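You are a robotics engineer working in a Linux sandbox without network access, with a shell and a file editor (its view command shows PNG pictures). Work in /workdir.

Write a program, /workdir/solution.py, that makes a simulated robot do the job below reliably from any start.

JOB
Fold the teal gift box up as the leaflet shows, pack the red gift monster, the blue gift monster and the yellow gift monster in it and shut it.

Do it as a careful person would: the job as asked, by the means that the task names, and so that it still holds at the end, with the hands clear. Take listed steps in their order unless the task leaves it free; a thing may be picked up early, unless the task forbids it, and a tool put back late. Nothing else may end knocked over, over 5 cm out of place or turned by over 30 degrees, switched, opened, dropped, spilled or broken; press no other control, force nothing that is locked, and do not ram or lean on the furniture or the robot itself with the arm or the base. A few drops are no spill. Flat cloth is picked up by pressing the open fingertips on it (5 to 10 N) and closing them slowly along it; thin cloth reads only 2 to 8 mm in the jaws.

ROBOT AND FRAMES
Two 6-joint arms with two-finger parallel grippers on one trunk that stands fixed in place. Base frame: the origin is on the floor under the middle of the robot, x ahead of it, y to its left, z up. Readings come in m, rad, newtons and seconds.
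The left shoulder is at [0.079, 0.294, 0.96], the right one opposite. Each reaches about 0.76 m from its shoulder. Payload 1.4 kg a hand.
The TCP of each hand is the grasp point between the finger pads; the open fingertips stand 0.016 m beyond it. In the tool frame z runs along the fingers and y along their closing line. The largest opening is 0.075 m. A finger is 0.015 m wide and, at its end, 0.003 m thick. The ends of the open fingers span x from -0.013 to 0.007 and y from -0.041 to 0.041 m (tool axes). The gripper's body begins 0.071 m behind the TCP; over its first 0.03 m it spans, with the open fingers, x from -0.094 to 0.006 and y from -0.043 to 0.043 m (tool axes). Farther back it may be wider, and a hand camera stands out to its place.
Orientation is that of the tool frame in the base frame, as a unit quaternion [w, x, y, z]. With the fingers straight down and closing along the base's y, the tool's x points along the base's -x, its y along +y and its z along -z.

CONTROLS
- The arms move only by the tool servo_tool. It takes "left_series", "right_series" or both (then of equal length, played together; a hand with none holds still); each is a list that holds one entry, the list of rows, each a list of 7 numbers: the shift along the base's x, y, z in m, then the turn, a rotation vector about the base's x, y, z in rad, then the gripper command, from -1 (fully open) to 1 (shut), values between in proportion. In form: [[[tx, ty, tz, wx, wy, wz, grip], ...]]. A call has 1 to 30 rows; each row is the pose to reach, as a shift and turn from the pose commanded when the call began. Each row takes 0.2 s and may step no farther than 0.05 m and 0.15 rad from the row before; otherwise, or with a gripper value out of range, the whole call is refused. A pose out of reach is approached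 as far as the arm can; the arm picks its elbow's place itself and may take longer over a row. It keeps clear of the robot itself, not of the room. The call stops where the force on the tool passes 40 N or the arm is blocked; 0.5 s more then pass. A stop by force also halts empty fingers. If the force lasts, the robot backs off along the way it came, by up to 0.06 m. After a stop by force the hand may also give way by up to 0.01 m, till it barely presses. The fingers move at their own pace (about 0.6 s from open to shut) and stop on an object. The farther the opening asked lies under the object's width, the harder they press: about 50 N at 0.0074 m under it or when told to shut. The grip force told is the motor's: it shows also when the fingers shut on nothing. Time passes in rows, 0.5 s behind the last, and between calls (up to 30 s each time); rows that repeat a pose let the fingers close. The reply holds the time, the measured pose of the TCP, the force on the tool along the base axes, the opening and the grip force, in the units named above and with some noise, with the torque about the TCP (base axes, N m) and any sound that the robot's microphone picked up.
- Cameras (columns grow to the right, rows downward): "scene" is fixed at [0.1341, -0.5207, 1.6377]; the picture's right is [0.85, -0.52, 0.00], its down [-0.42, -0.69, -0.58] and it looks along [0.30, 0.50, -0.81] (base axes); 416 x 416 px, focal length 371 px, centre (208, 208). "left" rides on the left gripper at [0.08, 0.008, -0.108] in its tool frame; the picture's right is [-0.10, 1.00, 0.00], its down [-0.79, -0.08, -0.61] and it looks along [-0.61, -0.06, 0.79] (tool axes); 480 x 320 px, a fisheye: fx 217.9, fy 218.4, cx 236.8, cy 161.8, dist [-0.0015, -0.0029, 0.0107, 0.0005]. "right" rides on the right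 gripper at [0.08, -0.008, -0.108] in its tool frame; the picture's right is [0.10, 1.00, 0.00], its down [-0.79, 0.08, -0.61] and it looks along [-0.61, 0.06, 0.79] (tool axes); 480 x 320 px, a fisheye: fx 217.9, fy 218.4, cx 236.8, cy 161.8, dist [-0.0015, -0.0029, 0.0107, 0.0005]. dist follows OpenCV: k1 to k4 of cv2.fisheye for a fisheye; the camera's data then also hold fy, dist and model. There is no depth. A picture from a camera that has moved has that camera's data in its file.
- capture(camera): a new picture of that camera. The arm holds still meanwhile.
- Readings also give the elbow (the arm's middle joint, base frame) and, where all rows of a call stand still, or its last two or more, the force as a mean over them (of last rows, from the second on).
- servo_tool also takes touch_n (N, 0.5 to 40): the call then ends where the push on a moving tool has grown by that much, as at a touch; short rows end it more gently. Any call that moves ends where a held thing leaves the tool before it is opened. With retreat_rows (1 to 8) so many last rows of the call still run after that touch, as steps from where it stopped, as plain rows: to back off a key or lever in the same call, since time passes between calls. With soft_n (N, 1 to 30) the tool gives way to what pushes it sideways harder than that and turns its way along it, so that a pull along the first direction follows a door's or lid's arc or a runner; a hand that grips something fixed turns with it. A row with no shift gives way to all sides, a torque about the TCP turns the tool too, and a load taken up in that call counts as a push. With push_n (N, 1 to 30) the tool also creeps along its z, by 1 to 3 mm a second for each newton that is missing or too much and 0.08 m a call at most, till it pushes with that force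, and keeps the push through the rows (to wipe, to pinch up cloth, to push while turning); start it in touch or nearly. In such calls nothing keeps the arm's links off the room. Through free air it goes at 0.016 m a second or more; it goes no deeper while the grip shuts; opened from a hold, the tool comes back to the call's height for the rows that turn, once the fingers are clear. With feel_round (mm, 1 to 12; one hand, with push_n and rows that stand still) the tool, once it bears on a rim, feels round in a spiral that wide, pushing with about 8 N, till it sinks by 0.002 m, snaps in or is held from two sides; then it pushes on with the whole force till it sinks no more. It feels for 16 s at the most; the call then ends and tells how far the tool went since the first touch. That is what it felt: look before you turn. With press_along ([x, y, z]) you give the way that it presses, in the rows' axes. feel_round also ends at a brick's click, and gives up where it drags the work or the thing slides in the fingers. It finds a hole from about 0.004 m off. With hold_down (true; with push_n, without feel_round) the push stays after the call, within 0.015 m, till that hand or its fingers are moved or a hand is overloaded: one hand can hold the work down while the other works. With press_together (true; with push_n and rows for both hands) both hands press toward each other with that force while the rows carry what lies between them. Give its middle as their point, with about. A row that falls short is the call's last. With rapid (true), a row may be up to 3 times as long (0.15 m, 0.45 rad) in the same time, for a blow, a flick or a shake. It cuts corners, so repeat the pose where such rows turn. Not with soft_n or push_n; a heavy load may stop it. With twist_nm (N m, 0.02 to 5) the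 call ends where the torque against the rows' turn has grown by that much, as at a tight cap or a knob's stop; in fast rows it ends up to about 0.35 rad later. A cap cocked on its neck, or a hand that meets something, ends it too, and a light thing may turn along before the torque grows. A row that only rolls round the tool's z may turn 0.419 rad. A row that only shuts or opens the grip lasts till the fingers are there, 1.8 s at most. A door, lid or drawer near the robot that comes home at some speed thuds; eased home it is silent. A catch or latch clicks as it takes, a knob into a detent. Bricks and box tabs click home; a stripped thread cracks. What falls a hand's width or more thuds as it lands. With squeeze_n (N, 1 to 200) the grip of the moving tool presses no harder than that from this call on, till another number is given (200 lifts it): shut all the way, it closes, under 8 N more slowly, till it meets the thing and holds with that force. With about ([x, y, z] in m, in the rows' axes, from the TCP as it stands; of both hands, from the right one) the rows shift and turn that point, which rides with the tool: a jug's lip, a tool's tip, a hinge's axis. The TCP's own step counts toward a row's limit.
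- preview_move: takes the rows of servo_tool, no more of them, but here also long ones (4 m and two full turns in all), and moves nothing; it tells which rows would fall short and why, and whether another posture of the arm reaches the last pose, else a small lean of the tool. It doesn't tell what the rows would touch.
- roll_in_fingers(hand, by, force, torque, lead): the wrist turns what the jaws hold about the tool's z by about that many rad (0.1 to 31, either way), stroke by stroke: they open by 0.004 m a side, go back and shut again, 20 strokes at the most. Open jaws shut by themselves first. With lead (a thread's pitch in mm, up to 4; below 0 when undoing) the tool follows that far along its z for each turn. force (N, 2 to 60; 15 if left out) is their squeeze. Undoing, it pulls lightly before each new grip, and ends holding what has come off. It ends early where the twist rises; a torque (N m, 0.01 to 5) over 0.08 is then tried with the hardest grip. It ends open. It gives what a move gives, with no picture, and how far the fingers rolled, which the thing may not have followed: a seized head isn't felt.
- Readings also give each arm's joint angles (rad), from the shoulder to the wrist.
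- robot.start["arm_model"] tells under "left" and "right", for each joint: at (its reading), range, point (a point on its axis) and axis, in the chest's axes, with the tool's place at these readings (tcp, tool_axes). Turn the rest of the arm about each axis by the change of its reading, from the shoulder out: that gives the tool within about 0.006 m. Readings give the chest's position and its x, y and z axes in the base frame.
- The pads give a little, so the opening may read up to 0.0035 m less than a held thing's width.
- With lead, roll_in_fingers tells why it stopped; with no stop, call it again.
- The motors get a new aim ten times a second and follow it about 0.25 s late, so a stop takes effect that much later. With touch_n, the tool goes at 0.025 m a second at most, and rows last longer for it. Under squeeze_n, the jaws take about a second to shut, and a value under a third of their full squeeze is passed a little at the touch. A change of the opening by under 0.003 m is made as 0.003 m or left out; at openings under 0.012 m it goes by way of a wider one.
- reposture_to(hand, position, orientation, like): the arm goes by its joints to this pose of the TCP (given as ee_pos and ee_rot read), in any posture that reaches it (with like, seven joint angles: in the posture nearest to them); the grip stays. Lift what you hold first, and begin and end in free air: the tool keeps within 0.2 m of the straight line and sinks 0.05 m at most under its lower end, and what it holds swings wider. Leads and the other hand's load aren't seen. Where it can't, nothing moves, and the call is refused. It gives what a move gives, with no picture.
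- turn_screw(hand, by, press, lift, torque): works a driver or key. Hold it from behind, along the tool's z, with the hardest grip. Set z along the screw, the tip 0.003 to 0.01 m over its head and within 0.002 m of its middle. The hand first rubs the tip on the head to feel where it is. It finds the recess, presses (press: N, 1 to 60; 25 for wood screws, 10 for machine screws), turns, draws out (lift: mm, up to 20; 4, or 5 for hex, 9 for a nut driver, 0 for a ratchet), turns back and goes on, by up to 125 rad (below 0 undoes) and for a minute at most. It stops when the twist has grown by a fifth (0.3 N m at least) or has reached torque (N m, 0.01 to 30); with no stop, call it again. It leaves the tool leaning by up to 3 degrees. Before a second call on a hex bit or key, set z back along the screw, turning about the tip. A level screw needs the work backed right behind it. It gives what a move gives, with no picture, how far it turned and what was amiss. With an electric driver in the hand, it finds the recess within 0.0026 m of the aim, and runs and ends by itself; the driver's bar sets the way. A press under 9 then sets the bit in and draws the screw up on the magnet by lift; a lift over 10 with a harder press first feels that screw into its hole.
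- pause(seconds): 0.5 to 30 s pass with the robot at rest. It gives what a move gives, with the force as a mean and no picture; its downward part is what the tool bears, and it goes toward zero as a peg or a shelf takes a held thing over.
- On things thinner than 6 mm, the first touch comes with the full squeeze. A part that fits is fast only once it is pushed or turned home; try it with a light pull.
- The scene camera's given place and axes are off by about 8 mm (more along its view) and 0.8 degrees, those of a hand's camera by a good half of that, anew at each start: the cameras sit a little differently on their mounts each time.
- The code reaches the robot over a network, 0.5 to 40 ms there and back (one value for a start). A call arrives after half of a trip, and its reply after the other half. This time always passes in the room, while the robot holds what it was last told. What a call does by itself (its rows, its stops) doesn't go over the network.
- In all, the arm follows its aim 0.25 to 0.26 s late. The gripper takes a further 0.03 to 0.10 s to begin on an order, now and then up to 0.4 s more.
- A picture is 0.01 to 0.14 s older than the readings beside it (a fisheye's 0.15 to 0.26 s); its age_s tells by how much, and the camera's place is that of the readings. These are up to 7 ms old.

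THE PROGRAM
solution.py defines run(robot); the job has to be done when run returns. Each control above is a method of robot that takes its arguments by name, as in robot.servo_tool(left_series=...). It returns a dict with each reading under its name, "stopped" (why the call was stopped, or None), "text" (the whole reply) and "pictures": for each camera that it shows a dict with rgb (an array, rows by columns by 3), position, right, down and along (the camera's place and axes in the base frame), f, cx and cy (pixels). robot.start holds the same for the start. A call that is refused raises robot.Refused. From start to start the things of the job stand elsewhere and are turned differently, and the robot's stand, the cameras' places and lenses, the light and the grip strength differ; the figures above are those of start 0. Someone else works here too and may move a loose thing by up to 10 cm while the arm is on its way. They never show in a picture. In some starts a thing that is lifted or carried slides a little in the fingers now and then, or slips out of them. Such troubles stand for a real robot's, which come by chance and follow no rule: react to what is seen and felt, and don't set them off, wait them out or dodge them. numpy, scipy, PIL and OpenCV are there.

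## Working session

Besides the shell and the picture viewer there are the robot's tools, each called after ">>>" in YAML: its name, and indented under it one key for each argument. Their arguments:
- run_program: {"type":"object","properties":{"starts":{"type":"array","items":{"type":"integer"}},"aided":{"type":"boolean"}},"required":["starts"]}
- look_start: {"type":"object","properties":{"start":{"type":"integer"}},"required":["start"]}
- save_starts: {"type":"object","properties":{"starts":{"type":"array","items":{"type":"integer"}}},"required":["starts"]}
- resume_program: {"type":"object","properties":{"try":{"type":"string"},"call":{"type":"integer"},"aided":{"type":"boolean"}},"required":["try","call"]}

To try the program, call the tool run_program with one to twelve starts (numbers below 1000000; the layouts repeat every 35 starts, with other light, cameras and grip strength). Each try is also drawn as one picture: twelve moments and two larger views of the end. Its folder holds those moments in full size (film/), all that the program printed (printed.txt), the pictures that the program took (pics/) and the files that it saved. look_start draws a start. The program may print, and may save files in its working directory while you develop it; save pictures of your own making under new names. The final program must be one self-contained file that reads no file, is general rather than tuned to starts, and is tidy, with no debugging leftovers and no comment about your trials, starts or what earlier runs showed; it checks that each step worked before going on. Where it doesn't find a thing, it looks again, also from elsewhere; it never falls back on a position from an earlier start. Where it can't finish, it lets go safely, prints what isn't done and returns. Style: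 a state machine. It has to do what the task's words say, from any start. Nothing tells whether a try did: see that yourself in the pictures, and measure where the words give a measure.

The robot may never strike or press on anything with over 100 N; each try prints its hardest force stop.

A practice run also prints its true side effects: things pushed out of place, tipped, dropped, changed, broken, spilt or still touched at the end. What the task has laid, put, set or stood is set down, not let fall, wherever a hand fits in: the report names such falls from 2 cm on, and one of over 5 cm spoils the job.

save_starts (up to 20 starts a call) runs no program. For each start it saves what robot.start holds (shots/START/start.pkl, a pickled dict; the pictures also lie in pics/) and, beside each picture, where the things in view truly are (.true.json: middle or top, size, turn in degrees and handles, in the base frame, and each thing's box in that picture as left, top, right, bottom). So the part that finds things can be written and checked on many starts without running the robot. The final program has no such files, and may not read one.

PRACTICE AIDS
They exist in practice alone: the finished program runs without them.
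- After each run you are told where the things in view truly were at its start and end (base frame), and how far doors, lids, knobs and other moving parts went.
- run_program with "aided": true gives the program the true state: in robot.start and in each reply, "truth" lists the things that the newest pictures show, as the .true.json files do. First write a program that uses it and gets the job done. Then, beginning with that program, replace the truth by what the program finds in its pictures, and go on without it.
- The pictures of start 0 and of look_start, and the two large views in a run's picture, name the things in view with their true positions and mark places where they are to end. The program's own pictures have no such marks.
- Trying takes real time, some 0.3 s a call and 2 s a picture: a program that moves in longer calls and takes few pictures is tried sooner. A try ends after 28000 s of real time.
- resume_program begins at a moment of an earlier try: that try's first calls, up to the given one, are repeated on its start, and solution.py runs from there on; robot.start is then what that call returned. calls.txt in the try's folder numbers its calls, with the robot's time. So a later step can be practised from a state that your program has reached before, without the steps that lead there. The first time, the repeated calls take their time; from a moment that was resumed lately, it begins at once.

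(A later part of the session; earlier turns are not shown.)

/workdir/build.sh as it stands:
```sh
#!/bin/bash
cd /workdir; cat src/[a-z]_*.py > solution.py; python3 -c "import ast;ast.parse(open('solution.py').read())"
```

```bash
cd /workdir && cat src/h_run.py && sed -n 1,330p src/g_job.py
```

```text
def run(robot):
    job, state = Job(robot), ("survey",)
    while state[0] not in ("done", "give_up"):
        state = job.advance(state)
    if state[0] == "give_up":
        job.give_up()


# ---------------------------------------------------------------- the job


def rest(most):
    """The angle to which a crease springs back from the most that it was bent."""
    return max(0.0, 0.61 * most - 10)


def crease(B, name, s):
    """A frame on the crease of a panel that hangs on the flat part of the box, with the panel toward s times x."""
    _, (x, y), out, _ = PANELS[name]
    return B.sub(rot(z=np.degrees(np.arctan2(s * out[1], s * out[0]))), (x, y + 12 * ("wing" in name), MID))


def swung(s, angle, r, off=0):
    """In a crease's frame, the place r from the crease and off behind the panel."""
    return s * (r * cos(angle) + off * sin(angle)), 0, r * sin(angle) - off * cos(angle)


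# The stages of the job: where the box usually stands for each, and its steps.
STAGES = {(428, 125, -83): ("raise_sides", "press_side", "turn_ear", "fold_ear"),
          (428, 125, -84): ("tip_forward", "front_wall", "seat"),
          (340, 120, -90): ("raise_wing left", "press_wing left"),
          (340, 125, -90): ("raise_wing right", "press_wing right"),
          (400, 50, 0): ("back_wall", "lid_flap", "pack", "shut", "press_lid")}


def stage_of(step):
    return next((place for place, steps in STAGES.items() if " ".join(step).startswith(steps)), None)


WHY = []  # dev


SPOTS = np.array([(-39, 30, 0), (39, 30, 0), (0, -12, 0)])    # for the monsters, clear of the wings and the flap
LIGHT_SQUEEZE, FULL_SQUEEZE = 10, 200
CREASING = 12    # rows for which a side is held down; a crease sets with time


class Job(Seer):
    """The state machine. Each state is a method; "inspect" follows every one that names no other, and checks its work."""

    def __init__(self, robot):
        super().__init__(robot)
        self.stage, self.goal, self.dragged_to, self.leeway, self.lean = None, None, None, 0, 0
        self.tucked, self.latched, self.tries = frozenset(), False, Counter()

    def hands(self, name):
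        """This hand and the other."""
        return self.arms[::1 if name == "left" else -1]

    def step(self, state, *about):
        return getattr(self, state)(*about) or ("inspect",)

    def advance(self, state):
        """Runs one state and gives the next."""
        self.tries[state] += state != ("inspect",)
        if self.tries[state] > {"push": 25, "drag": 30}.get(state[0], 8):
            return "give_up",
        try:
            return self.step(*state)
        except (Halt, self.robot.Refused) as trouble:
            print("   HALT", self.robot.n, trouble)  # dev
            self.tries[state] += state == ("inspect",)
            self.back_off()
            return ("inspect",) if self.table else ("survey",)

    def give_up(self):
        left = [colour for colour in COLOURS if colour not in self.packed]
        print(f"Not done: the step '{' '.join(self.todo())}' and all that follow it; not packed: {', '.join(left) or 'none'}; the box is not shut.")

    def rep(self, tag, *arms, **k):
        self.robot and rep(self, tag, *arms, **k)

    def note(self, *a):
        note(self, *a)

    def note_monsters(self):
        note_monsters(self)

    def back_off(self):
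        """Lets go and draws both hands back along their fingers, then up."""
        for arm in self.arms:
            arm.relax()
        for back, up in (0, 0), (40, 15), (20, 90):
            paths = {}
            for arm in self.arms:
                tool, gap = arm.pose(arm.goal), max(arm.gap, (OPEN if arm.opening < 20 else 56) * (arm.opening > 1))
                ways = [Way(WORLD, tool((0, 0, 16 - k * back)) + (0, 0, up), tool.R, gap, slack=30, stay=2 * (not up), escape=not k or not up) for k in (1, 0)]
                if tool.p[2] < TABLE + 190:
                    paths[arm] = next((way for way in ways if arm.can([way])), [])
            with suppress(Halt, self.robot.Refused):
                self.move(paths, **({"squeeze_n": FULL_SQUEEZE} if up else {}))

    def todo(self):
        """The first step that is not done."""
        angles, hands = self.box.angles, ("left", "right")
        if not self.latched:
            steps = [(("raise_sides",), min(angles["left side"], angles["right side"]) < 25)]
            for hand in hands:
                again = self.tries["press_side", hand] == 1 and not self.tries["turn_ear", "left", "front"]
                steps += [(("press_side", hand), angles[hand + " side"] < (84 if again else 74))]
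            for hand, (end, least) in product(hands, (("front", 15), ("back", -55))):
                ear = angles[f"{hand} {end} ear"]
                steps += [(("turn_ear", hand, end), ear < least), (("fold_ear", hand, end), (hand, end) not in self.tucked or ear < 40)]
            undone = angles["front wall"] < 80 or self.tries["seat",] >= self.tries["front_wall",]
            steps += [(("tip_forward",), angles["front wall"] < 14), (("front_wall",), undone), (("seat",), True)]
        elif angles["back wall"] < 22:
            steps = [((step, hand), angles[hand + " lid wing"] < enough) for hand in hands for step, enough in (("raise_wing", 25), ("press_wing", 85))]
            steps += [(("back_wall",), True)]
        else:
            steps = [(("lid_flap",), angles["lid flap"] < 40)] + [(("pack", colour), colour not in self.packed) for colour in COLOURS]
            steps += [(("shut",), angles["back wall"] + angles["lid"] < 150), (("press_lid",), angles["back wall"] + angles["lid"] < 176), (("done",), True)]
        return next(step for step, open_yet in steps if open_yet)

    def rehearse(self, step):
        """A twin that has been through this step, with the hands as upright as their reach allows; or None."""
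        if self.table.overhang(self.box, "front wall" if step[0] == "tip_forward" else "base") > 45 * ("wing" in step[0]) + 8 * bool(self.robot):
            return None
        for lean in 0, 0.5, 1:
            twin = self.twin()
            twin.lean = lean
            try:
                twin.step(*step)
                twin.box = twin.hoped
                twin.to_lookout(self.LOOKOUTS[0])
                return twin
            except Halt as e:
                WHY.append((step, str(e)))

    def workable(self, place):
        """Whether the steps of this stage can be done with the box at that place."""
        twin, stage = self.twin(), stage_of(self.todo())
        twin.box = twin.hoped = self.box.moved(place)
        while twin and stage_of(twin.todo()) == stage:
            twin = twin.rehearse(twin.todo())
        return bool(twin)

    def best_place(self, elsewhere=False):
        """The workable place with room round it that is nearest to the usual one for this stage."""
        shifts = np.array(list(product(range(-60, 91, 15), range(-40, 161, 15), range(-20, 41, 10))))
        places = stage_of(self.todo()) + shifts
        stretch = (norm(places[:, :2] - self.right.shoulder) - 570).clip(0)
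        costs = norm(shifts * (1, 0.7, 1.5)) + 2 * stretch + self.table.crowding(self.box, places)
        costs += 150 * elsewhere * (norm((places - self.box.place) * (1, 1, 3)) < 45)
        found = []
        for _ in range(500):
            i = costs.argmin()
            if found and (costs[i] > min(found)[0] or len(found) > 7):
                break
            if self.workable(places[i]):
                misses = sum(not self.workable(places[i] + off) for off in ((9, 9, 2), (-9, -9, -2), (-9, 9, -2), (9, -9, 2)))
                found.append((costs[i] + 35 * misses + 40 * (misses > 0), i))
            costs[i] = np.inf
            costs[norm((places - places[i]) / (12, 50, 15)) < 1] *= 1.15
        if not found:
            raise Halt("there is no room to go on")
        return places[min(found)[1]]

    def inspect(self):
        """Looks at the box and chooses the next step; the box is moved first if it lies badly for that."""
        self.look()
        if self.box.angles["front wall"] < 70:
            self.latched, self.clicks = False, 0
        step = self.todo()
        if step[0] == "done":
            return step
        if stage_of(step) != self.stage:
            self.stage, self.goal, self.leeway = stage_of(step), self.best_place(), 33
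        if self.tries[step] in (2, 4) and self.box.angles["back wall"] < 22:    # a step that keeps failing is tried at another place
            self.tries[step] += 1
            self.goal, self.leeway = self.best_place(elsewhere=True), 25
        off = self.box.place - self.goal
        if np.hypot(norm(off[:2]), 3 * wrap(off[2])) < self.leeway or self.box.angles["back wall"] + self.box.angles["lid"] > 70:
            twin = self.rehearse(step)
            if twin:
                self.lean, self.leeway, self.dragged_to = twin.lean, max(self.leeway, 55), None
                return ("study",) if self.sightings else step
            self.goal = self.best_place(elsewhere=norm(off[:2]) < 14)
        self.leeway += 2
        return ("push",) if self.box.angles["left side"] < 25 else ("drag",)

    # ------------------------------------------------------------ getting to know the table

    def survey(self):
        L, R = self.arms
        if not self.sightings:
            self.sight_blank([eye.picture(self.robot.start, self.arms) for eye in self.eyes])
        for left, right in (((5, 10, -70, 240, 0), (-10, 10, 70, 240, 0)), ((30, 5, 0, 210), (-35, 10, 0, 210)),
                            ((10, 40, 55, 190), (-30, 35, -55, 200)), ((40, 25, -40, 170), (-45, 5, 20, 200))):
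            middle = np.clip(self.box.frame((0, 60, 0)), (380, 80, 0), (500, 250, TABLE))
            aside = np.interp(right[0], (-30, -10), (middle[1] - 110, -130))
            with suppress(Halt):
                self.move({L: self.gaze(L, middle + (0, 50, 0), *left), R: self.gaze(R, np.r_[middle[0], aside, TABLE], *right)})
                self.sight_blank(self.capture(L, R, scene=True))
        if len(self.sightings) < 3:
            return "survey",
        calibrate(self.eyes, self.sightings)
        self.box = self.hoped = self.sightings[-1][0]
        self.table = Table([picture for _, pictures in self.sightings for picture in pictures], self.box)
        L.table = R.table = self.table
        print("table", vars(self.table))  # dev
        if self.table.tray is None:
            self.table = None
            return "survey",

    def study(self):
        """Calibrates the hands on the flat blank, in postures like those of the work."""
        L, R = self.arms
        for left, right in (((50, 15, 0, 130), (-50, 15, 0, 130)), ((15, 0, -85, 150), (-15, 5, 70, 150)), ((10, -10, 10, 130), (-15, 0, -20, 130)),
                            ((15, 35, 60, 150), (-25, 35, -50, 150)), ((60, 30, -15, 150), (-60, 25, 15, 150))):
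            with suppress(Halt):
                self.move({arm: self.gaze(arm, self.box.frame((110 * arm.side, 20, 0)), *view) for arm, view in ((L, left), (R, right))})
                self.sight_blank(self.capture(L, R))
        calibrate(self.eyes, self.sightings)
        self.note("calibrated", self.sightings[-1][0], [])
        self.box = self.hoped = self.sightings[-1][0]
        self.sightings = []

    # ------------------------------------------------------------ moving the box

    @staticmethod
    def park(arm):
        """Where this hand is out of the other one's way."""
        return Way(WORLD, (330, 50 - 330 * arm.side, 940), aim(yaw=-90), step=46)

    def nearest(self, point):
        """The arms, the one on this point's side first."""
        return self.arms[::1 if point[1] > 0 else -1]

    def push(self):
        """A fingertip on the table pushes the flat blank toward its goal."""
        def tip(arm, at, high=0, **k):
            x, y = at[:2] - arm.shoulder
            R = aim(0, np.interp(np.hypot(x, y), (250, 330, 430, 540, 610), (-20, -8, 0, 20, 40)), 0, np.degrees(np.arctan2(y, x)) - 90)
            return Way(WORLD, (*at[:2], TABLE + high), R, 0, slack=15, **k)

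        def ways(arm, push, steps, level=0):
            down, places = placed(self.box.place, LANDINGS[push]), placed(self.box.place, PUSHED[push, :steps + 1])
            tips = placed(places, CONTACTS[push])
            along = unit(np.diff([down, *tips], axis=0) * (1, 1, 0))
            return ([tip(arm, down, 70), tip(arm, down, 20, step=25), tip(arm, down, step=6), tip(arm, down, push=(0, 0, -2.5), rows=2)]
                    + [tip(arm, at, level, push=3 * way - (0, 0, 2.5), step=18) for at, way in zip(tips, along)]
                    + [tip(arm, tips[-1], level, rows=3), tip(arm, tips[-1] - 5 * along[-1], 15), tip(arm, tips[-1], 80)])
        pushes = self.table.pushes(self.box, self.goal, [arm.shoulder for arm in self.arms])
        arm, push, steps = self.first_able(ways, ((arm, push, steps) for push, steps in pushes[:40] for arm in self.nearest(placed(self.box.place, LANDINGS[push]))))
        self.move({other: self.park(other) for other in self.arms if other is not arm})
        self.ready({arm: ways(arm, push, steps)[0]})
        self.expect(place=placed(self.box.place, PUSHED[push, steps]))
        self.move({arm: ways(arm, push, steps)[1:4]})
        self.rep(f"down {CONTACTS[push]} {PUSHED[push, steps].round()} -> {self.hoped.place.round()} goal {self.goal}", arm)
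        path = ways(arm, push, steps, arm.pose()((0, 0, 16))[2] - TABLE)
        self.move({arm: path[4:-3]})
        self.rep("pushed", arm)
        self.move({arm: path[-3:]})

    @staticmethod
    def first_able(ways, choices):
        """The first of the choices, each led by an arm, whose ways that arm can go."""
        for choice in choices:
            if choice[0].can(ways(*choice)):
                return choice
        raise Halt("neither hand can get at it")

    def drag(self):
        """A hand takes a wall from above and drags the box toward its goal: a side, or the front if the lid stands in the way."""
        def ways(arm, s, pitch, roll, share, slack=1):
            name = "left side" if s < 0 else "right side"
            angle = 91 if self.latched else self.box.angles[name]
            wall = self.box.frame.inverse() @ self.box.panel(name, angle)

            def grip(place, out=0, **k):
                at, R = (wall((s * (89 + 25 + out), 0, MID)), aim(-s * (90 - angle), pitch, roll)) if s else ((0, -70, 32 + out), aim(0, pitch, roll, -90))
                return Way(on_table(*place), at, R, slack=slack, **k)
            places = route[:max(2, int(len(route) * share))] + self.box.place - route[0]
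            return ([grip(places[0], 65, gap=36), grip(places[0], step=15), grip(places[0], gap=0, stay=2)] + [grip(place) for place in places[1:]]
                    + [grip(places[-1], stay=1), grip(places[-1], gap=36, stay=2), grip(places[-1], 70)])
        missed = (self.goal - self.box.place) * (self.goal is self.dragged_to and norm(self.goal - self.box.place) < 25)
        route, lid_up = self.table.route(self.box, self.goal + 0.7 * missed), self.box.angles["lid"] > 20
        choice = self.first_able(ways, ((arm, s, pitch, roll, share) for share in (1, 0.6, 0.3) for pitch in (0, 15, -15, 30)
                                        for arm in self.arms for s in ([0] if lid_up else [arm.side, -arm.side]) for roll in (0, 180)))
        arm, share = choice[0], choice[-1]
        self.move({other: self.park(other) for other in self.arms if other is not arm})
        self.ready({arm: ways(*choice)[0]})
        self.expect(place=route[max(2, int(len(route) * share)) - 1])
        path = ways(*choice, slack=10)
        self.move({arm: path[1:3]})
        self.rep(f"taken {choice[1:]} -> {self.hoped.place.round()}", arm)
        self.gripped(arm)
        self.move({arm: path[3:-2]}, laden=True)
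        self.settle(arm, within=6, tries=1)
        self.rep("dragged", arm)
        self.dragged_to = self.goal
        self.move({arm: path[-2:]})

    # ------------------------------------------------------------ sides and ears

    def scoop(self):
        """The left hand gets the flat blank's edge between its fingers. One pad lifts the edge by its corner, while
        the right hand holds the blank; it then turns so that its other corner goes under."""
        L, R = self.arms
        B, holder, corner = self.box.frame, aim(-30, 12), (-6, 0, 16)

        def pad(at, tilt, pitch, yaw, push=0, down=0, **k):
            return Way(B, at, aim(tilt, pitch, 0, yaw), OPEN, 1, (push, 0, -down), corner, **k)
        B = self.ready({L: pad((-152, 6, 30), 5, -4, -8), R: Way(B, (120, 0, 30), holder, 0)})
        self.move({R: [Way(B, (120, 6, 3), holder, step=6), Way(B, (120, 6, 3), holder, push=(0, 0, -18), rows=3)],
                   L: [pad((-150, 6, 0), 5, -4, -8, 0, 1, step=6, stay=2), pad((-138, 6, 0), 5, -4, -8, 7, 2, rows=4)]})
        self.rep("push", L, R)
        c = B.local(L.pose()((-6, OPEN / 2, 16))) + (0, 0, 21)
        for way in [pad(c, 5, -4, -8, 7, rows=6), pad(c, 5, 35, -8, 7, turn=5), pad(c, 15, 35, 4, 6, turn=5), pad(c, 32, 35, 4, 4.3, turn=5), pad(c, 49, 35, 2, 3, turn=5),
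                    pad(c + (10, 0, -3), 57, 29, 0, 1, turn=5), pad(c + (22, 0, -6), 64, 15, 0, turn=5)]:
            self.move({L: way})
            self.rep(f"scoop {B.local(L.pose()((-6, OPEN / 2, 16))).round()}", L)
        self.move({L: Way(L.pose(L.goal), (0, 0, 16), EYE, 0, rows=4)}, hold=2)
        self.rep("grip", L)
        self.gripped(L)
        self.move({R: [Way(B, (120, 6, 10), holder, rows=3), Way(B, (190, 0, 110), aim(-45, 15), OPEN)]})
        self.move({L: Way(B, (-106, 0, 50), aim(64, 15), step=15)}, laden=True)

    def raise_sides(self):
        """The left hand lifts the blank by one side, the right hand takes the other, and both bend them up."""
        L, R = self.arms
        slant, bent = {L: 15, R: 25 + 15 * self.lean}, self.box.angles["left side"]

        def on_side(arm, angle, high=0, r=0, **k):
            r = r + 20 + 3 * arm.side
            return Way(self.box.frame, (arm.side * (89 + r * cos(angle)), 0, high + MID + r * sin(angle)), aim(-arm.side * (90 - angle), slant[arm]), **k)
```

```bash
cd /workdir && sed -i 's/^TRIES, KEEP, STOP, NEXT = .*/TRIES, KEEP, STOP, NEXT = 3, False, (), None/' src/z_dev.py && sh build.sh && sed -n 330,610p src/g_job.py
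```

```text
            return Way(self.box.frame, (arm.side * (89 + r * cos(angle)), 0, high + MID + r * sin(angle)), aim(-arm.side * (90 - angle), slant[arm]), **k)
        if bent < 25:
            self.scoop()
            bent = 0
        else:
            self.ready({L: on_side(L, bent, r=70, gap=30)})
            self.move({L: [on_side(L, bent, step=15), on_side(L, bent, gap=0, stay=2)]})
            self.gripped(L)
        B, under = self.box.frame, aim(-64, slant[R])
        self.expect({"left side": 46, "right side": 46})
        self.move({L: on_side(L, bent + 10, 130, step=15), R: Way(B, (170, 0, 63), under, OPEN, -1)}, laden=True)
        self.move({R: Way(B, (108, 0, 33), under, OPEN, -1, step=15)})
        self.rep("under", L, R)
        self.move({L: on_side(L, bent + 18, 45, step=12), R: on_side(R, 26, 45, finger=-1, step=4)})
        self.rep("level", L, R)
        self.move({L: on_side(L, bent + 26, 45, rows=4), R: on_side(R, 26, 45, gap=0, finger=-1, rows=5)}, hold=2)
        self.rep("grip", L, R)
        first = {L: bent + 26, R: 26}
        self.move({arm: [on_side(arm, first[arm] + (89 - first[arm]) * k, 45 * min(1, 1.6 * (1 - k))) for k in np.linspace(0.1, 1, 10)] for arm in self.arms}, hold=6)
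        self.rep("both", L, R)
        self.move({arm: [on_side(arm, angle) for angle in np.linspace(82, 54, 5)] + [on_side(arm, 50, gap=30, rows=2), on_side(arm, 50, r=55)] for arm in self.arms})

    @staticmethod
    def gripped(arm, least=1):
        if arm.opening < least:
            raise Halt(f"the {arm.name} hand is empty")

    def beside(self, arm):
        """Where and how the other hand holds the base down while this one works on its side."""
        return (-arm.side * 25, 0), aim(arm.side * 35, 15 + 20 * self.lean * (arm.side < 0))

    def hover(self, at, R):
        return Way(self.box.frame, (*at, CARD + 65), R, 0)

    def hold(self, at, R, force=12):
        B, at = self.box.frame, np.array([*at, CARD])
        return [Way(B, at + (0, 0, 22), R, step=25), Way(B, at, R, step=6), Way(B, at, R, push=(0, 0, -force), rows=3)]

    @staticmethod
    def let_go(arm):
        f = arm.pose(arm.goal)
        return [Way(WORLD, f((0, 0, 16)), f.R, rows=2), Way(WORLD, f((0, 0, 16)) + (0, 0, 75), f.R)]

    def insist(self, arm, way, along, beyond=0):
        """Pushes ever harder along this direction, till the hand is so far beyond the way-point."""
        for more in 0.5, 0.6, 0.8, 1:
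            if self.robot and -arm.error() @ along < beyond:
                way.push = way.push + more * along
                self.move({arm: way}, hold=1)
                self.rep("insisted", arm)

    def press_side(self, hand):
        arm, other = self.hands(hand)
        s, name, r, top = arm.side, hand + " side", 37, 160
        start, spot = self.box.angles[name], self.beside(arm)

        def at(angle, r=r, off=0, force=0, **k):
            B, push = self.box.frame, force * np.array([-s * sin(angle), 0, cos(angle)]) - (0, 0, force / 4)
            return Way(B, B.local(self.box.panel(name, angle)((s * (89 + r), 0, -off))), aim(-s * 48, 15 + 15 * self.lean * (s > 0)), 30, -s, push, **k)
        B = self.ready({other: self.hover(*spot), arm: at(start, 80, 10)})
        self.expect({name: 86, hand + " front ear": -35, hand + " back ear": -35})
        self.move({other: self.hold(*spot), arm: at(start, r, 8, step=15)})
        self.rep("ready", arm, other)
        self.move({arm: [at(a, force=min(5 + (a - 60) / 40, 0.15 * (a - start))) for a in np.linspace(start, 135, 10)]})
        self.rep("135", arm)
        force = 7
        for _ in range(5):
            self.move({arm: at(top, force=force, rows=2)})
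            x, _, z = B.local(arm.pose()((0, -s * arm.opening / 2, 16)))
            angle = np.degrees(np.arctan2(z - MID - 2.5, s * x - 89)) % 360
            self.rep(f"top {angle:.0f}", arm)
            if angle > top - 2:
                break
            force += min(4, 0.8 + 0.2 * (top - angle))
        self.move({arm: at(top, force=force + 3, rows=3, stay=CREASING)})
        self.rep("held", arm)
        self.move({arm: [at(a, force=max(0, a - 90) / 12) for a in np.linspace(145, 82, 7)] + [at(78, 80, 10)], other: []})
        self.move({other: self.let_go(other)})

    def turn_ear(self, hand, which):
        """Takes an ear from above and turns it in, past the angles at which a finger's push would jam it against the table."""
        arm, other = self.hands(hand)
        s, end, side, ear = arm.side, -1 if which == "front" else 1, hand + " side", f"{hand} {which} ear"
        stand, start, spot = self.box.angles[side], self.box.angles[ear], self.beside(arm)

        def ways(arm, top, pitch, roll, slack=3):
            def grip(angle, high=0, **k):
                F = self.box.bent({side: np.interp(angle, (0, 30), (stand, 83))}).panel(ear, angle)
                return Way(F, (s * (89 + 27 + high), end * (71 + 38), MID), aim(-s * 90, pitch, roll + 90 + 90 * end), slack=slack, turn=12, **k)
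            free = rest(top) + 10
            return ([grip(start, 65, gap=36), grip(start, step=15), grip(start, gap=0, stay=2)] + [grip(a) for a in np.linspace(start, top, 11)[1:]]
                    + [grip(top, stay=1), grip((top + free) / 2), grip(free), grip(free, gap=44, stay=2), grip(free, 60)])
        choice = self.first_able(ways, product([arm], (76, 68, 60) if end < 0 else (20,), (0, 12, -12), (0, 180)))
        self.ready({other: self.hover(*spot), arm: ways(*choice)[0]})
        self.expect({ear: rest(choice[1])})
        path = ways(*choice, slack=10)
        self.move({other: self.hold(*spot), arm: path[1:3]})
        self.rep(f"taken {choice[1:]}", arm)
        self.gripped(arm)
        self.move({arm: path[3:-4]})
        self.rep("turned", arm)
        self.move({arm: path[-4:]})
        self.move({other: self.let_go(other)})

    def fold_ear(self, hand, which):
        arm, other = self.hands(hand)
        s, end, side, ear = arm.side, -1 if which == "front" else 1, hand + " side", f"{hand} {which} ear"
        tilt, pitch = {(-1, -1): (10, 8), (-1, 1): (15, 8 + 8 * self.lean), (1, -1): (12 + 14 * self.lean, 8), (1, 1): (22 + 6 * self.lean, 33 + 10 * self.lean)}[s, end]
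        start, flank, spot = self.box.angles[side], -26 if end < 0 else 7, self.beside(arm)

        def at(angle, lean, gap, off=0, high=0, force=0, near=0, **k):
            B, F = self.box.frame, self.box.bent({side: lean}).panel(ear, angle)
            t = np.interp(angle, (25, 65, 140, 175), (38, 35, 35, 38) if end < 0 else (39, 32, 34, 38))
            gap = min(gap, t * sin(max(90, angle)) + np.interp(angle, (135, 155, 175), (32, 10, 0)))
            off = off + (end < 0) * np.interp(angle, (0, 30, 75, 120), (0, 9, 9, 0))
            p = F((s * (89 + 46), end * (71 + t), -8 * max(0, cos(angle))))
            push = force * 44 / t * F.R[:, 2] @ B.R * (angle < 100, 1, 0) - (0, 0, (pitch > 30 and 40 < angle < 140) * 0.4)
            for slant in np.arange(min(pitch, angle / 7.5) if end < 0 else pitch, -20, -2):
                way = Way(B, B.local(p) + (s * off, -end * near, high), aim(-s * tilt, slant), gap, s, push, (flank, 0, -4), **k)
                room = way.tool()([(7, -s * gap / 2, 16), (-10, -s * gap / 2, 16)])[:, 2].min() - TABLE - high - 10
                way.at[2] -= np.clip(room, 0, np.interp(angle, (60, 105), (6 if end < 0 else 10, 0)))
                if not meets_trunk(way.tool(), 8):
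                    break
            return way
        out = max(0, 14 - 58 * sin(np.clip(self.box.angles[ear], -90, 15 * (end < 0))))
        B = self.ready({other: self.hover(*spot), arm: at(0, start, 30, out, 50, near=18)})
        self.expect({ear: 92})
        self.move({other: self.hold(*spot), arm: at(0, start, 30, out, near=18, step=20, stay=1)})
        self.settle(arm, within=7)
        self.rep("beside", arm)
        lean = 75 if end < 0 else 83
        self.move({arm: [at(0, start, 30, min(out, 20), force=0.4, near=11, step=12), at(0, 89, 30, force=0.9, near=5, step=12), at(15, 89, 30, force=1.3),
                         at(30, 87, 35, force=1.4), at(45, 85, 42, force=1.4), at(60, lean + 4, 56, force=1.4)]})
        self.rep("begun", arm)
        sweep = [at(a, lean, 70, force=1 + a / 140) for a in (75, 90, 105, 120, 135)]
        self.move({arm: sweep})
        self.rep("swept", arm)
        self.insist(arm, sweep[-1], -end * B.R[:, 1], 3)
        shut = at(175, 88 - tilt, 2, rows=2)
        self.move({arm: [at(143, lean, 45, force=2.1), at(150, lean, 30, force=2.2), at(163, 88 - tilt, 15, force=2.4), shut]}, hold=2)
        self.rep("pinched", arm)
        if not self.robot or 4 < arm.opening < 9 and abs(arm.error() @ B.R[:, 1]) < 11:
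            self.tucked |= {(hand, which)}
        else:
            self.expect({ear: 30})

        def outside(x, gap, high=0, **k):
            return Way(B, (s * x, B.local(shut.at)[1], 48 + high), B.R.T @ shut.R, gap, -s, point=(flank, 0, -4), **k)
        self.move({arm: [outside(93, 20), outside(91, OPEN, rows=4, stay=1), outside(100, OPEN, 10), outside(105, OPEN, 50)]})
        self.move({other: self.let_go(other)})

    # ------------------------------------------------------------ front wall

    def take_wall(self, arm, grip):
        """Grips a standing wall from above; gives the box's frame."""
        B = self.ready({arm: grip(self.box.frame, 65, gap=36)})
        self.move({arm: [grip(B, step=15), grip(B, gap=0, stay=2)]})
        self.rep("taken", arm)
        self.gripped(arm)
        return B

    def tip_forward(self):
        """Tips the box over its front crease, so that the front wall stays up a little."""
        L = self.left

        def grip(F, high=0, angle=0, **k):
            way = Way(F.turned(rot(x=angle), np.array([0, -74, 0])), (-55, 71, 22 + high), aim(0, 0, -90), **k)
            way.push = np.array([0, 0, -min(3.0, angle / 5)])
            return way
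        self.move({self.right: self.park(self.right)})
        B = self.take_wall(L, grip)
        self.expect({"front wall": 20})
        self.move({L: [grip(B, 0, a, turn=5) for a in np.linspace(0, 54, 11)[1:]]}, laden=True)
        self.rep("tipped", L)
        self.move({L: [grip(B, 0, a) for a in np.linspace(54, 0, 8)[1:]] + [grip(B, gap=36, stay=2), grip(B, 70)]})

    def on_front(self, wall, top=0, fold=0, y=-176):
        """The place on the inner wall, in the box's axes, where the left hand works."""
        return self.box.frame.local(self.box.bent({"front wall": wall, "wall top": top, "inner wall": fold}).panel("inner wall")((-25, y, 0)))

    def roll_wall(self, holder):
        """Stands the front wall up, first with one finger and then with the other, which goes on to roll its top inward."""
        L, R = self.arms
        start, bent_top, bent_fold = (max(0, self.box.angles[name]) for name in ("front wall", "wall top", "inner wall"))

        def lift(wall, force, gap=OPEN, off=(0, 0, 0), step=12, **k):
            at = self.on_front(wall, 2 * force, 2 * force) + (0, 0, -np.interp(wall, (20, 30), (14, 20))) + off
            return Way(self.box.frame, at, aim(15, 0, -90), gap, -1, (0, force, 0), step=step, **k)

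        def over(wall, top, fold, gap, push=(0, 0), off=(0, 0, 0), step=10, **k):
            more = np.maximum(0, np.array([bent_top + min(2 * top, 22) - top, bent_fold + min(2 * fold, 12) - fold])) * (start > 35)
            wall, (top, fold) = max(wall, start), more + (top, fold)
            total = wall + top + fold
            edge = self.on_front(wall, top, fold) + (0, -5, -11)
            face = self.on_front(wall, top, fold, -166) + (0, np.interp(total, (150, 210), (-2.5, 0)), 0)
            at = edge + (face - edge) * np.clip((total - 85) / 30, 0, 1) + off
            return Way(self.box.frame, at, aim(15, 0, -90), gap, 1, rot(x=-more.sum() / 4) @ (0, *push), step=step, **k)
        if start > 35:
            self.ready({R: self.hover(*holder), L: over(40, 0, 0, 0, off=(0, -14, 50), step=40)})
            self.move({R: self.hold(*holder), L: over(40, 0, 0, 0, off=(0, -14, -3), step=15)})
        else:
            self.ready({R: self.hover(*holder), L: lift(start, 0, off=(0, -7, 80), step=40)})
            self.move({R: self.hold(*holder), L: lift(start, 0, off=(0, -7, 0), step=15)})
            self.settle(L, within=7)
            self.rep("ready", L, R)
            self.move({L: [lift(start, 0.5, off=(0, 2, 0), stay=1), lift(30, 1), lift(40, 1.1), lift(50, 1.3), lift(60, 1.5), lift(72, 1.7, 60),
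                           lift(85, 2, 45), lift(90, 3, 45, stay=1)]})
            self.rep("first", L)
            self.move({L: [lift(70, 1.2, 40), lift(55, 0.5, 40), lift(42, 0, 40, (0, -10, 0)), lift(42, 0, 40, (0, -10, 40), stay=1),
                           over(40, 0, 0, 0, off=(0, -10, 30), stay=1), over(40, 0, 0, 0, off=(0, -10, -3), step=15)]})
        self.rep("second", L)
        self.move({L: [over(41, 0, 0, 0, (0.6, 0), (0, 2, -3), stay=1), over(50, 2, 1, 0, (0.9, 0), (0, 1, -2)), over(60, 3, 2, 0, (1.2, 0)),
                       over(76, 4, 4, 15, (1.7, 0)), over(90, 8, 7, 40, (3.2, -1))]})
        self.rep("upright", L)
        self.move({L: [over(91, 18, 13, 55, (5, -3)), over(91, 36, 12, 70, (4, -3.6)), over(91, 55, 11, 75, (2.8, -4))]})
        self.rep("up", L)
        self.move({L: [over(90, 75, 10, 75, (1.5, -4.5)), over(89, 88, 14, 75, (0.5, -6.3))]})
        self.rep("level", L)
        self.move({L: [over(85, 90, 32, 75, (-0.8, -7.2)), over(78, 90, 52, 65, (-1.5, -6.3)), over(82, 90, 60, 45, (-1, -5), rows=2)]})
        self.rep("over", L)
        if L.error()[2] < -16 or L.error() @ self.box.frame.R[:, 1] > 13:
            raise Halt("the front wall does not roll over the ears")

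    def prop_wall(self, holder):
        """Stands up a front wall that is rolled already with one finger, and brings the other down on its inner wall."""
        L, R = self.arms
        start = self.box.angles["front wall"]

        def prop(wall, force=0, gap=OPEN, pitch=30, off=(0, 0, 0), down=0, **k):
            at = self.box.frame.local(self.box.panel("front wall", wall)((-25, -112, 0))) + off
            return Way(self.box.frame, at, aim(15, pitch, -90), gap, -1, (0, force, -down), **k)
        self.ready({R: self.hover(*holder), L: prop(start, off=(0, -22, 70))})
        self.move({R: self.hold(*holder), L: prop(start, off=(0, -22, 0), step=15)})
        self.rep("ready", L, R)
        self.move({L: [prop(start, off=(0, -8, 0), step=10), prop(70, 2, step=8), prop(90, 5, step=6, stay=1), prop(90, 5, 44, rows=3)]})
        self.rep("propped", L)
        self.move({L: [prop(90, 4, 42, 0, (0, 0, -4), 3, turn=5), prop(90, 2, 42, 0, (0, 0, -18), 5, rows=3)]})
        self.rep("over", L)

    def front_wall(self):
        """The left hand rolls the front wall over the ears and pinches it; the right hand presses its tabs home."""
        L, R = self.arms
        rolled = self.box.angles["wall top"] + self.box.angles["inner wall"] > 80
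        self.expect({"front wall": 90, "wall top": 82, "inner wall": 97})
        holder = (12, 46 if rolled else 36), aim(-38, 15 + 12 * self.lean, 40)
        (self.prop_wall if rolled else self.roll_wall)(holder)

        def pinch(gap, z=5, down=0, y=-70.5, pull=0, **k):
            return Way(self.box.frame, (-27, y, z), aim(19, 0, -90), gap, push=(0, -pull, -down), **k)

        for down in 3, 5, 8:
            self.move({L: [pinch(30, 5, down, -63, rows=3, stay=1), pinch(12, 5, 1, rows=2), pinch(0, rows=2)]}, hold=3)
            self.rep(f"pinched {down}", L)
            if L.opening < 9.3:
                break
        presser = aim(-41, 2)
        self.move({R: [self.let_go(R)[0], self.hover((60, 35), holder[1]), Way(self.box.frame, (85, 10, 80), presser), Way(self.box.frame, (75, -67, 75), presser)]})
        loosen = [pinch(0, pull=1.5, rows=2), pinch(11.5, pull=1.5, rows=2, stay=2), pinch(11.5)]    # the inner wall must slide, but not spring off
        self.press_tabs(R, (65, -67), presser, {L: loosen})
        self.move({L: [pinch(40, stay=2), pinch(40, 80)], R: self.let_go(R)})

    def press_tabs(self, arm, at, R, meanwhile):
        """Presses on the inner edge of the front wall's top, and a little to either side of it, till both tabs click."""
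        def tip(aside, z, down=0, **k):
            return Way(self.box.frame, (at[0], at[1] + aside, z), R, 0, push=(0, down / 20, -down), **k)
        for aside in 0, 5, -5:
            self.move({arm: tip(aside, 64, step=8, stay=1)})
            self.settle(arm, within=2.5, tries=3)
            self.rep("above", arm)
            self.move({arm: tip(aside, 53, 7, step=6, rows=2)}, hold=1)
            for down in 9, 15:
                self.move({arm: tip(aside, 53, down, rows=2, stay=2)} | meanwhile)
                self.rep(f"press {down}", arm, *meanwhile)
                self.latched = self.clicks > 1 or not self.robot
                if self.latched:
                    break
            self.move({arm: [tip(aside, 53, 3, rows=3), tip(aside, 53, rows=2)]})
            if self.latched:
                break

    def seat(self):
```

```bash
cd /workdir && sed -n 610,880p src/g_job.py
```

```text
    def seat(self):
        """Presses home a front wall that is folded but has not clicked."""
        L = self.left
        self.move({self.right: self.park(self.right)})
        self.ready({L: Way(self.box.frame, (-20, -66, 100), aim(15), 0)})
        self.expect({"front wall": 90, "wall top": 82, "inner wall": 97})
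        self.press_tabs(L, (-20, -66), aim(15), {})
        self.move({L: self.let_go(L)})

    # ------------------------------------------------------------ wings, back wall and flap

    def raise_wing(self, hand):
        """The other hand tips the box, so that this one can take the wing by its edge and bend it up."""
        arm, other = self.hands(hand)
        s, name, tip, first, top = arm.side, hand + " lid wing", 14, 30, 92
        slant, B = 23 + 9 * s + 14 * self.lean, self.box.frame

        def grip(F, high=0, **k):
            return Way(F, (-s * 89.5, 15, 26 + high), aim(0, (10 + 20 * self.lean) * (s < 0)), **k)

        def tipped(angle):
            return B.turned(rot(x=angle), np.array([0, -74, 0]))

        def edge(tip, angle, r=22, **k):
            return Way(crease(tipped(tip), name, s), swung(s, angle, r), aim(-s * (90 - angle), slant), **k)

        def under(out, low, **k):
            return Way(crease(tipped(tip), name, s), (s * out, 0, -low), aim(-s * (90 - first), slant), OPEN, -s, **k)
        self.move({arm: edge(tip, 55, 150, gap=60)})
        B = self.take_wall(other, grip)
        self.expect({name: rest(top)})
        self.move({other: grip(tipped(tip), step=10, stay=1)}, laden=True)
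        self.rep("tipped", other)
        self.move({arm: [under(75, 26, stay=1), under(22, 32, step=15, stay=1), edge(tip, first, gap=0, finger=-s, rows=5, stay=2)]})
        self.rep("edge", arm)
        self.gripped(arm)
        path = [(tip * max(0, 1 - (a - first) / 48), a) for a in np.linspace(first, top, 8)[1:]]
        self.move({arm: [edge(*p, turn=12) for p in path], other: [grip(tipped(p[0])) for p in path]})
        self.rep("up", arm, other)
        free = 71
        self.move({arm: [edge(0, a) for a in np.linspace(top, free + 5, 4)[1:]] + [edge(0, free, gap=60, rows=3, stay=1), edge(0, free, 80)]})
        self.move({other: [grip(B, gap=36, stay=2), grip(B, 60)]})

    def press_wing(self, hand):
        arm, other = self.hands(hand)
        s, name, r = arm.side, hand + " lid wing", 33
        start, spot = self.box.angles[name], ((-s * 25 + 40 * self.lean * (s < 0), 195), aim(s * (26 - 4 * s + 12 * self.lean * (s < 0)), 12 - 4 * s + 16 * self.lean))

        def at(angle, r=r, off=0, force=0, **k):
            push = force * np.array([-s * sin(angle), 0, cos(angle)]) - (0, 0, force / 4)
            return Way(crease(self.box.frame, name, s), swung(s, angle, r, off), aim(-s * np.interp(angle, (60, 120), (48, 38)), 15 + 5 * s + 15 * self.lean), 30, -s, push, **k)
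        self.ready({other: self.hover(*spot), arm: at(start, 80, 10)})
        self.expect({name: 94})
        self.move({other: self.hold(*spot, 8), arm: at(start, r + 5, 6, step=15)})
        self.rep("ready", arm)
        self.move({arm: [at(a, force=min(4.5 + (a - 60) / 50, 0.14 * (a - start))) for a in np.linspace(start, 135, 10)]})
        self.rep("135", arm)
        self.move({arm: [at(150, force=6.5), at(165, force=7.5), at(174, force=10, rows=3)]}, hold=1)
        self.rep("top", arm)
        self.move({arm: [at(a, force=max(0, a - 100) / 14) for a in np.linspace(165, 90, 7)] + [at(80, 90, 10)]})
        self.move({other: self.let_go(other)})

    def back_wall(self):
        """The left hand rolls the box over onto its back wall."""
        L, R = self.arms

        def grip(F, high=0, angle=0, **k):
            way = Way(F.turned(rot(x=-angle), np.array([0, 74, 0])), (0, -70, 24 + high), aim(0, 38, 0, -90), **k)
            way.push = np.array([0, 0, -min(2.5, angle / 10)])
            return way
        self.move({R: self.park(R)})
        B = self.take_wall(L, grip)
        self.expect({"back wall": 30})
        self.move({L: [grip(B, 0, a) for a in np.linspace(0, 90, 15)[1:]]}, hold=1, laden=True)
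        self.rep("rolled", L)
        self.move({L: [grip(B, 0, a) for a in np.linspace(90, 0, 13)[1:]] + [grip(B, gap=40, stay=2), grip(B, 110)]})

    def lid_flap(self):
        """The left hand takes the flap from the side and bends it in, holding the lid back meanwhile."""
        L, top = self.left, 120
        wall, lid, start = (self.box.angles[name] for name in ("back wall", "lid", "lid flap"))

        def edge(angle, back=0, r=22, along=-10, **k):
            hinge = crease(self.box.bent({"back wall": wall + back * (25 - wall), "lid": lid - back * lid}).panel("lid"), "lid flap", -1)
            return Way(hinge, np.add(swung(-1, angle, r), (0, along, 0)), aim(90 - angle, 35), turn=12, **k)

        def aloft(*at):
            return Way(self.box.frame, np.add(at, (-40, 0, 50)) if lid > 15 else at, aim(40, 30, 0, -90), OPEN)
        self.ready({L: [aloft(-85, 150, 220), edge(start + 10, 0, 30, -120)]})
        self.expect({"lid flap": rest(top), "lid": lid, "back wall": wall})
        self.move({L: edge(start + 8, step=20, stay=1)})
        self.rep("around", L)
        self.move({L: edge(start + 5, gap=0, rows=4, stay=2)})
        self.rep("edge", L)
        self.gripped(L)
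        self.move({L: [edge(start + 5 + (top - start - 5) * k, k) for k in np.linspace(0, 1, 15)[1:]]}, hold=1)
        self.rep("flap in", L)
        free, back = rest(top) + 11, 0.4 * (lid > 15)
        self.move({L: [edge(top + (free - top) * k, 1 - (1 - back) * k) for k in np.linspace(0, 1, 6)[1:]]
                   + [edge(free, back, gap=60, rows=3, stay=1), edge(free, back, 70, -30), aloft(-100, 240, 210)]})

    # ------------------------------------------------------------ packing and shutting

    def find(self, colour):
        """Looks for a monster: where it was last seen, then on the tray and round it."""
        R, tray = self.right, np.r_[self.table.tray[:2], TABLE]
        targets = [self.monsters.pop(colour, tray), tray, self.box.frame.p, *(tray + (x, y, 0) for y in (100, -80, 300) for x in (-110, 110))]
        for target, view in product(targets, ((0, 8, 0, 230), (-20, 20, 50, 230))):
            with suppress(Halt):
                self.move({R: self.gaze(R, target, *view)})
                self.spot_monsters(self.capture(R))
            if colour in self.monsters:
                return self.monsters[colour]
        raise Halt(f"the {colour} monster is not to be seen")

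    def pack(self, colour):
        """The right hand carries a monster into the box, which the left hand's camera watches."""
        L, R = self.arms
        others = np.array([at for name, at in self.monsters.items() if name != colour] + [(0, 0, 0)])
        spot = max(SPOTS, key=lambda spot: min(44, norm((self.box.frame(spot) - others)[:, :2]).min()))

        def take(high, yaw, lean, **k):
            return Way(WORLD, at + (0, 0, 3 + high), aim(0, lean, 0, yaw), point=(-3, 0, 6), margin=-100, **k)

        def put(high, lean, **k):
            return Way(self.box.frame, spot + (0, 0, 21 + high), aim(0, max(lean, 15 + 24 * self.lean), 0, -12), point=(-3, 0, 6), **k)

        def ways(arm, yaw, lean):
            return [take(75, yaw, lean, gap=wide, slack=2), take(0, yaw, lean, slack=2), take(80, yaw, lean), put(80, lean), put(0, lean, slack=2)]

        def bother(yaw, lean):
            """How near the open fingers would be to other things, and how far the hand would turn and lean."""
            fingers = on_table(*at[:2], yaw)(list(product((wide / 2 + 6, -wide / 2 - 6), (0, 30), [0])))[:, None]
            room = min(norm((fingers - self.box.rim())[..., :2]).min(), norm((fingers - others)[..., :2]).min() - 24)
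            askew = abs(wrap(4 * (yaw - self.table.tray[2]))) / 3 + 20 * abs(cos(yaw - self.table.tray[2]))
            return 10 * max(0, 12 - room) + abs(wrap(yaw - radial + 90)) + askew + abs(lean - 27) + 300 * meets_trunk(take(0, yaw, lean, gap=wide).tool(), 12)

        def aimed(at):
            """Where to grip a monster that shows here, and how wide to open; in the box the fingers must pass the walls."""
            x, y, z = self.box.frame.local(at)
            return (self.box.frame((np.clip(x, -42, 42), np.clip(y, -38, 40), z)), 56) if abs(x) < 85 and abs(y) < 70 else (at, OPEN)

        def holding():
            return 8 < R.opening < 52
        self.move({L: self.gaze(L, self.box.frame((0, 40, 20)), 45, 10, far=250)})
        if not self.robot:
            self.packed, self.monsters = self.packed | {colour}, self.monsters | {colour: self.box.frame(spot)}
            return self.move({R: [put(80, 25), put(0, 25, slack=2), put(80, 25)]})
        at, wide = aimed(self.find(colour))
        if colour in self.packed:
            return None
        radial = np.degrees(np.arctan2(*(at[:2] - R.shoulder)[::-1]))
        grips = sorted(product(self.table.tray[2] + np.arange(0, 360, 22.5), (25, 35, 15, 45, 5, -10, -25)), key=lambda grip: bother(*grip))
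        _, yaw, lean = self.first_able(ways, ((R, *grip) for grip in grips[3 * max(0, self.tries["pack", colour] - 2):]))
        self.expect()
        self.move({R: take(75, yaw, lean, gap=OPEN)})
        seen = self.monsters.pop(colour)
        self.spot_monsters(self.capture(R))
        if colour not in self.monsters or norm(self.monsters[colour] - seen) > 20:
            raise Halt(f"the {colour} monster is not where it was")
        at, wide = aimed(self.monsters.pop(colour))
        self.move({R: take(45 if wide < OPEN else 30, yaw, lean, gap=wide, stay=1)})
        self.settle(R)
        self.move({R: [take(0, yaw, lean, step=10), take(0, yaw, lean, gap=0, stay=6)]}, squeeze_n=LIGHT_SQUEEZE)
        self.rep(f"taken {yaw - self.table.tray[2]:.0f} {lean}", R)
        try:
            self.move({R: [take(80, yaw, lean, step=25, slack=30), put(80, lean)] * holding()}, hold=2)
            self.rep("carried", R)
            if not holding():
                raise Halt(f"the {colour} monster is not in the hand")
            if not self.locate(self.capture(L)):
                raise Halt("the box cannot be made out")
            self.move({R: [put(80, lean), put(42, lean, step=20, stay=1)]})
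            self.settle(R)
        except Halt:
            if holding():
                R.relax()
                self.move({R: [take(80, yaw, lean, slack=30, escape=True), take(0, yaw, lean, step=12, stay=1, escape=True)]})
            raise
        self.move({R: [put(0, lean, step=10, stay=1)]})
        self.rep("put", R)
        self.move({R: put(0, lean, gap=56, stay=4)})
        self.rep("open", R)
        self.move({R: put(90, lean, step=25, slack=30)}, squeeze_n=FULL_SQUEEZE)

    def on_lid(self, wall, lid, d=122, off=0, force=0, drag=0, **k):
        """The left fingertips on the outside of the lid, d from its crease."""
        B, F = self.box.frame, self.box.bent({"back wall": wall, "lid": lid}).panel("lid")
        R = aim(np.interp(wall + lid, (40, 90, 160), (82, 60, 35)), np.interp(wall + lid, (40, 120), (38, 20)), 0, -90)
        return Way(B, B.local(F((0, 123 + d, -off))), R, 0, push=B.R.T @ F.R @ (0, -drag, force), **k)

    def astride(self, lid, force, ahead=0, gap=70, **k):
        """The left hand's front fingertip on the lid, and the other behind the back wall."""
        B, F = self.box.frame, self.box.bent({"back wall": 90, "lid": lid}).panel("lid")
        tilt = np.interp(lid, (0, 35, 50, 60, 70, 80, 90), (60, 43, 43, 42, 38, 33, 25))
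        R = aim(tilt, np.interp(lid, (0, 30), (27, 20)), 0, -90)
        return Way(B, B.local(F((0, 177, 0))), R, gap, -1, B.R.T @ F.R @ (0, 0, force) - (0, ahead, 0), **k)

    def lower_lid(self, force):
        """The left hand stands the back wall up and leans the lid over the box, which the right hand holds down."""
        L, R = self.arms
        wall, lid = self.box.angles["back wall"], max(0, self.box.angles["lid"])

        def weigh(back=0, high=0, force=0, **k):
            return Way(self.box.frame, (82, -20 - back, 51 + high), aim(-66, 5, 0, -90), 0, push=(-force / 7, 0, -force), margin=-26, **k)

        def shifted(way, *by):
            way.at = way.at + self.box.frame.R @ by
            return way

        def fresh():
            """Shut fingers raise a lid that is still straight by its far end, and open as they bend it."""
            rise = [(wall + (90 - wall) * k, lid, np.interp(k, (0, 0.4, 1), (118, 100, 56)), 0.9 * k + 1.3 * k * k) for k in np.linspace(0, 1, 9)]
            return [[shifted(self.on_lid(wall, lid, 118, 20), -30, 36, np.interp(wall + lid, (30, 90), (110, 30)))],
                    [shifted(self.on_lid(wall, lid, 118, 20, stay=2), -30, 36, 0), self.on_lid(wall, lid, 118, 20, step=20)],
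                    [self.on_lid(*at, force=f, drag=0.8 * f) for *at, f in rise],
                    [self.astride(lid + 5 + (30 - lid) * k, 3.5, gap=70 * k) for k in np.linspace(0.15, 1, 7)] + [self.astride(47, 3.2, rows=2)]]

        def creased():
            """Open fingers come from behind at a lid that has been bent before."""
            back = 70 + 49 * cos(wall) + (80 - 49 * sin(wall)) * cos(wall + lid) / sin(wall + lid)
            return [[shifted(self.astride(55, 0), 0, max(back, 20) + np.interp(wall + lid, (50, 100), (110, 40)), 95)],
                    [shifted(self.astride(55, 0, step=20, stay=1), 0, max(back, 20), 0)],
                    [shifted(self.astride(55, 0.8 * force * k, np.sin(np.pi * k)), 0, max(back, 20) * (1 - k), 0) for k in np.linspace(0.1, 1, 10)]]
        paths = creased if lid > 12 else fresh
        self.ready({L: paths()[0], R: weigh(0, 60)})
        self.expect({"back wall": 88, "lid": 95, "lid flap": 85})
        self.move({L: paths()[1], R: [weigh(0, 20, stay=1), weigh(step=8), weigh(force=11, rows=3)]})
        self.rep("ready", L, R)
        for path in paths()[2:]:
            self.move({L: path})
            self.rep("leaning", L, R)
        self.move({R: [weigh(rows=3), weigh(15, 6, step=10), weigh(100, 15)]})
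        self.rep("free", L, R)

    def shut(self):
        """The right hand bends the lid's flap in behind the front wall, and the left hand presses the lid down."""
        L, R = self.arms
        start, press = self.box.angles["lid flap"], self.astride
        firm = np.interp(self.box.angles["lid"], (25, 50), (3, 1.9))    # a lid that has been shut before gives more easily
        self.lower_lid(firm)
        B = self.box.frame

        def steer(flap, force=0, lid=62, off=0, high=0, **k):
            edge = B.local(self.box.bent({"back wall": 90, "lid": lid}).panel("lid flap", flap)((0, 301, 0)))
            return Way(B, edge + (5, -off, high), aim(-np.interp(flap, (70, 118), (10, 26)), 15, 0, -90), 0, push=(0, force, 0), point=(0, 5, 3), **k)
        self.move({R: steer(start, off=35, stay=1), L: press(59, firm, rows=3)})
        self.rep("before", L, R)
        bend = [steer(start + (118 - start) * k, 6.5 * k, 62 + 3 * k) for k in np.linspace(0, 1, 7)]
        self.move({R: [steer(start, off=10, step=13)] + bend, L: [press(59, firm, rows=3)] + [press(59 + 3 * k, firm, 4.5 * k) for k in np.linspace(0, 1, 7)]}, hold=1)
        self.rep("bent", L, R)
        self.insist(R, bend[-1], B.R[:, 1], -5)
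        self.move({R: steer(118, 5.5, 66, rows=3), L: press(72, 10, 3, rows=3)})
        self.rep("near", L, R)
        self.move({R: steer(118, 4, 65, off=4, high=2, rows=3), L: press(80, 15, 2, rows=3)}, hold=1)
        self.rep("in", L, R)
        self.move({R: [steer(118, 2, 65, off=14, high=14, rows=3), steer(118, 0, 65, off=55, high=30, rows=3)], L: [press(84, 14, 1, rows=3), press(88, 10, rows=3)]})
        self.rep("off", L, R)
        self.move({L: press(90, 12, rows=2)}, hold=1)
        self.rep("pressed", L)
        self.move({L: [press(90, 0, rows=3), Way(B, (0, 80, 150), aim(25, 20, 0, -90), OPEN)]})

    def press_lid(self):
        """Presses down a lid that is in but not home."""
        L = self.left
        self.move({self.right: self.park(self.right)})
        self.ready({L: self.astride(50, 0)})
        self.expect({"back wall": 88, "lid": 95})
        self.move({L: [self.astride(75, 2, step=8), self.astride(92, 14, rows=3, stay=2), self.astride(92, 0, rows=3),
                       Way(self.box.frame, (0, 80, 150), aim(25, 20, 0, -90), OPEN)]})
```

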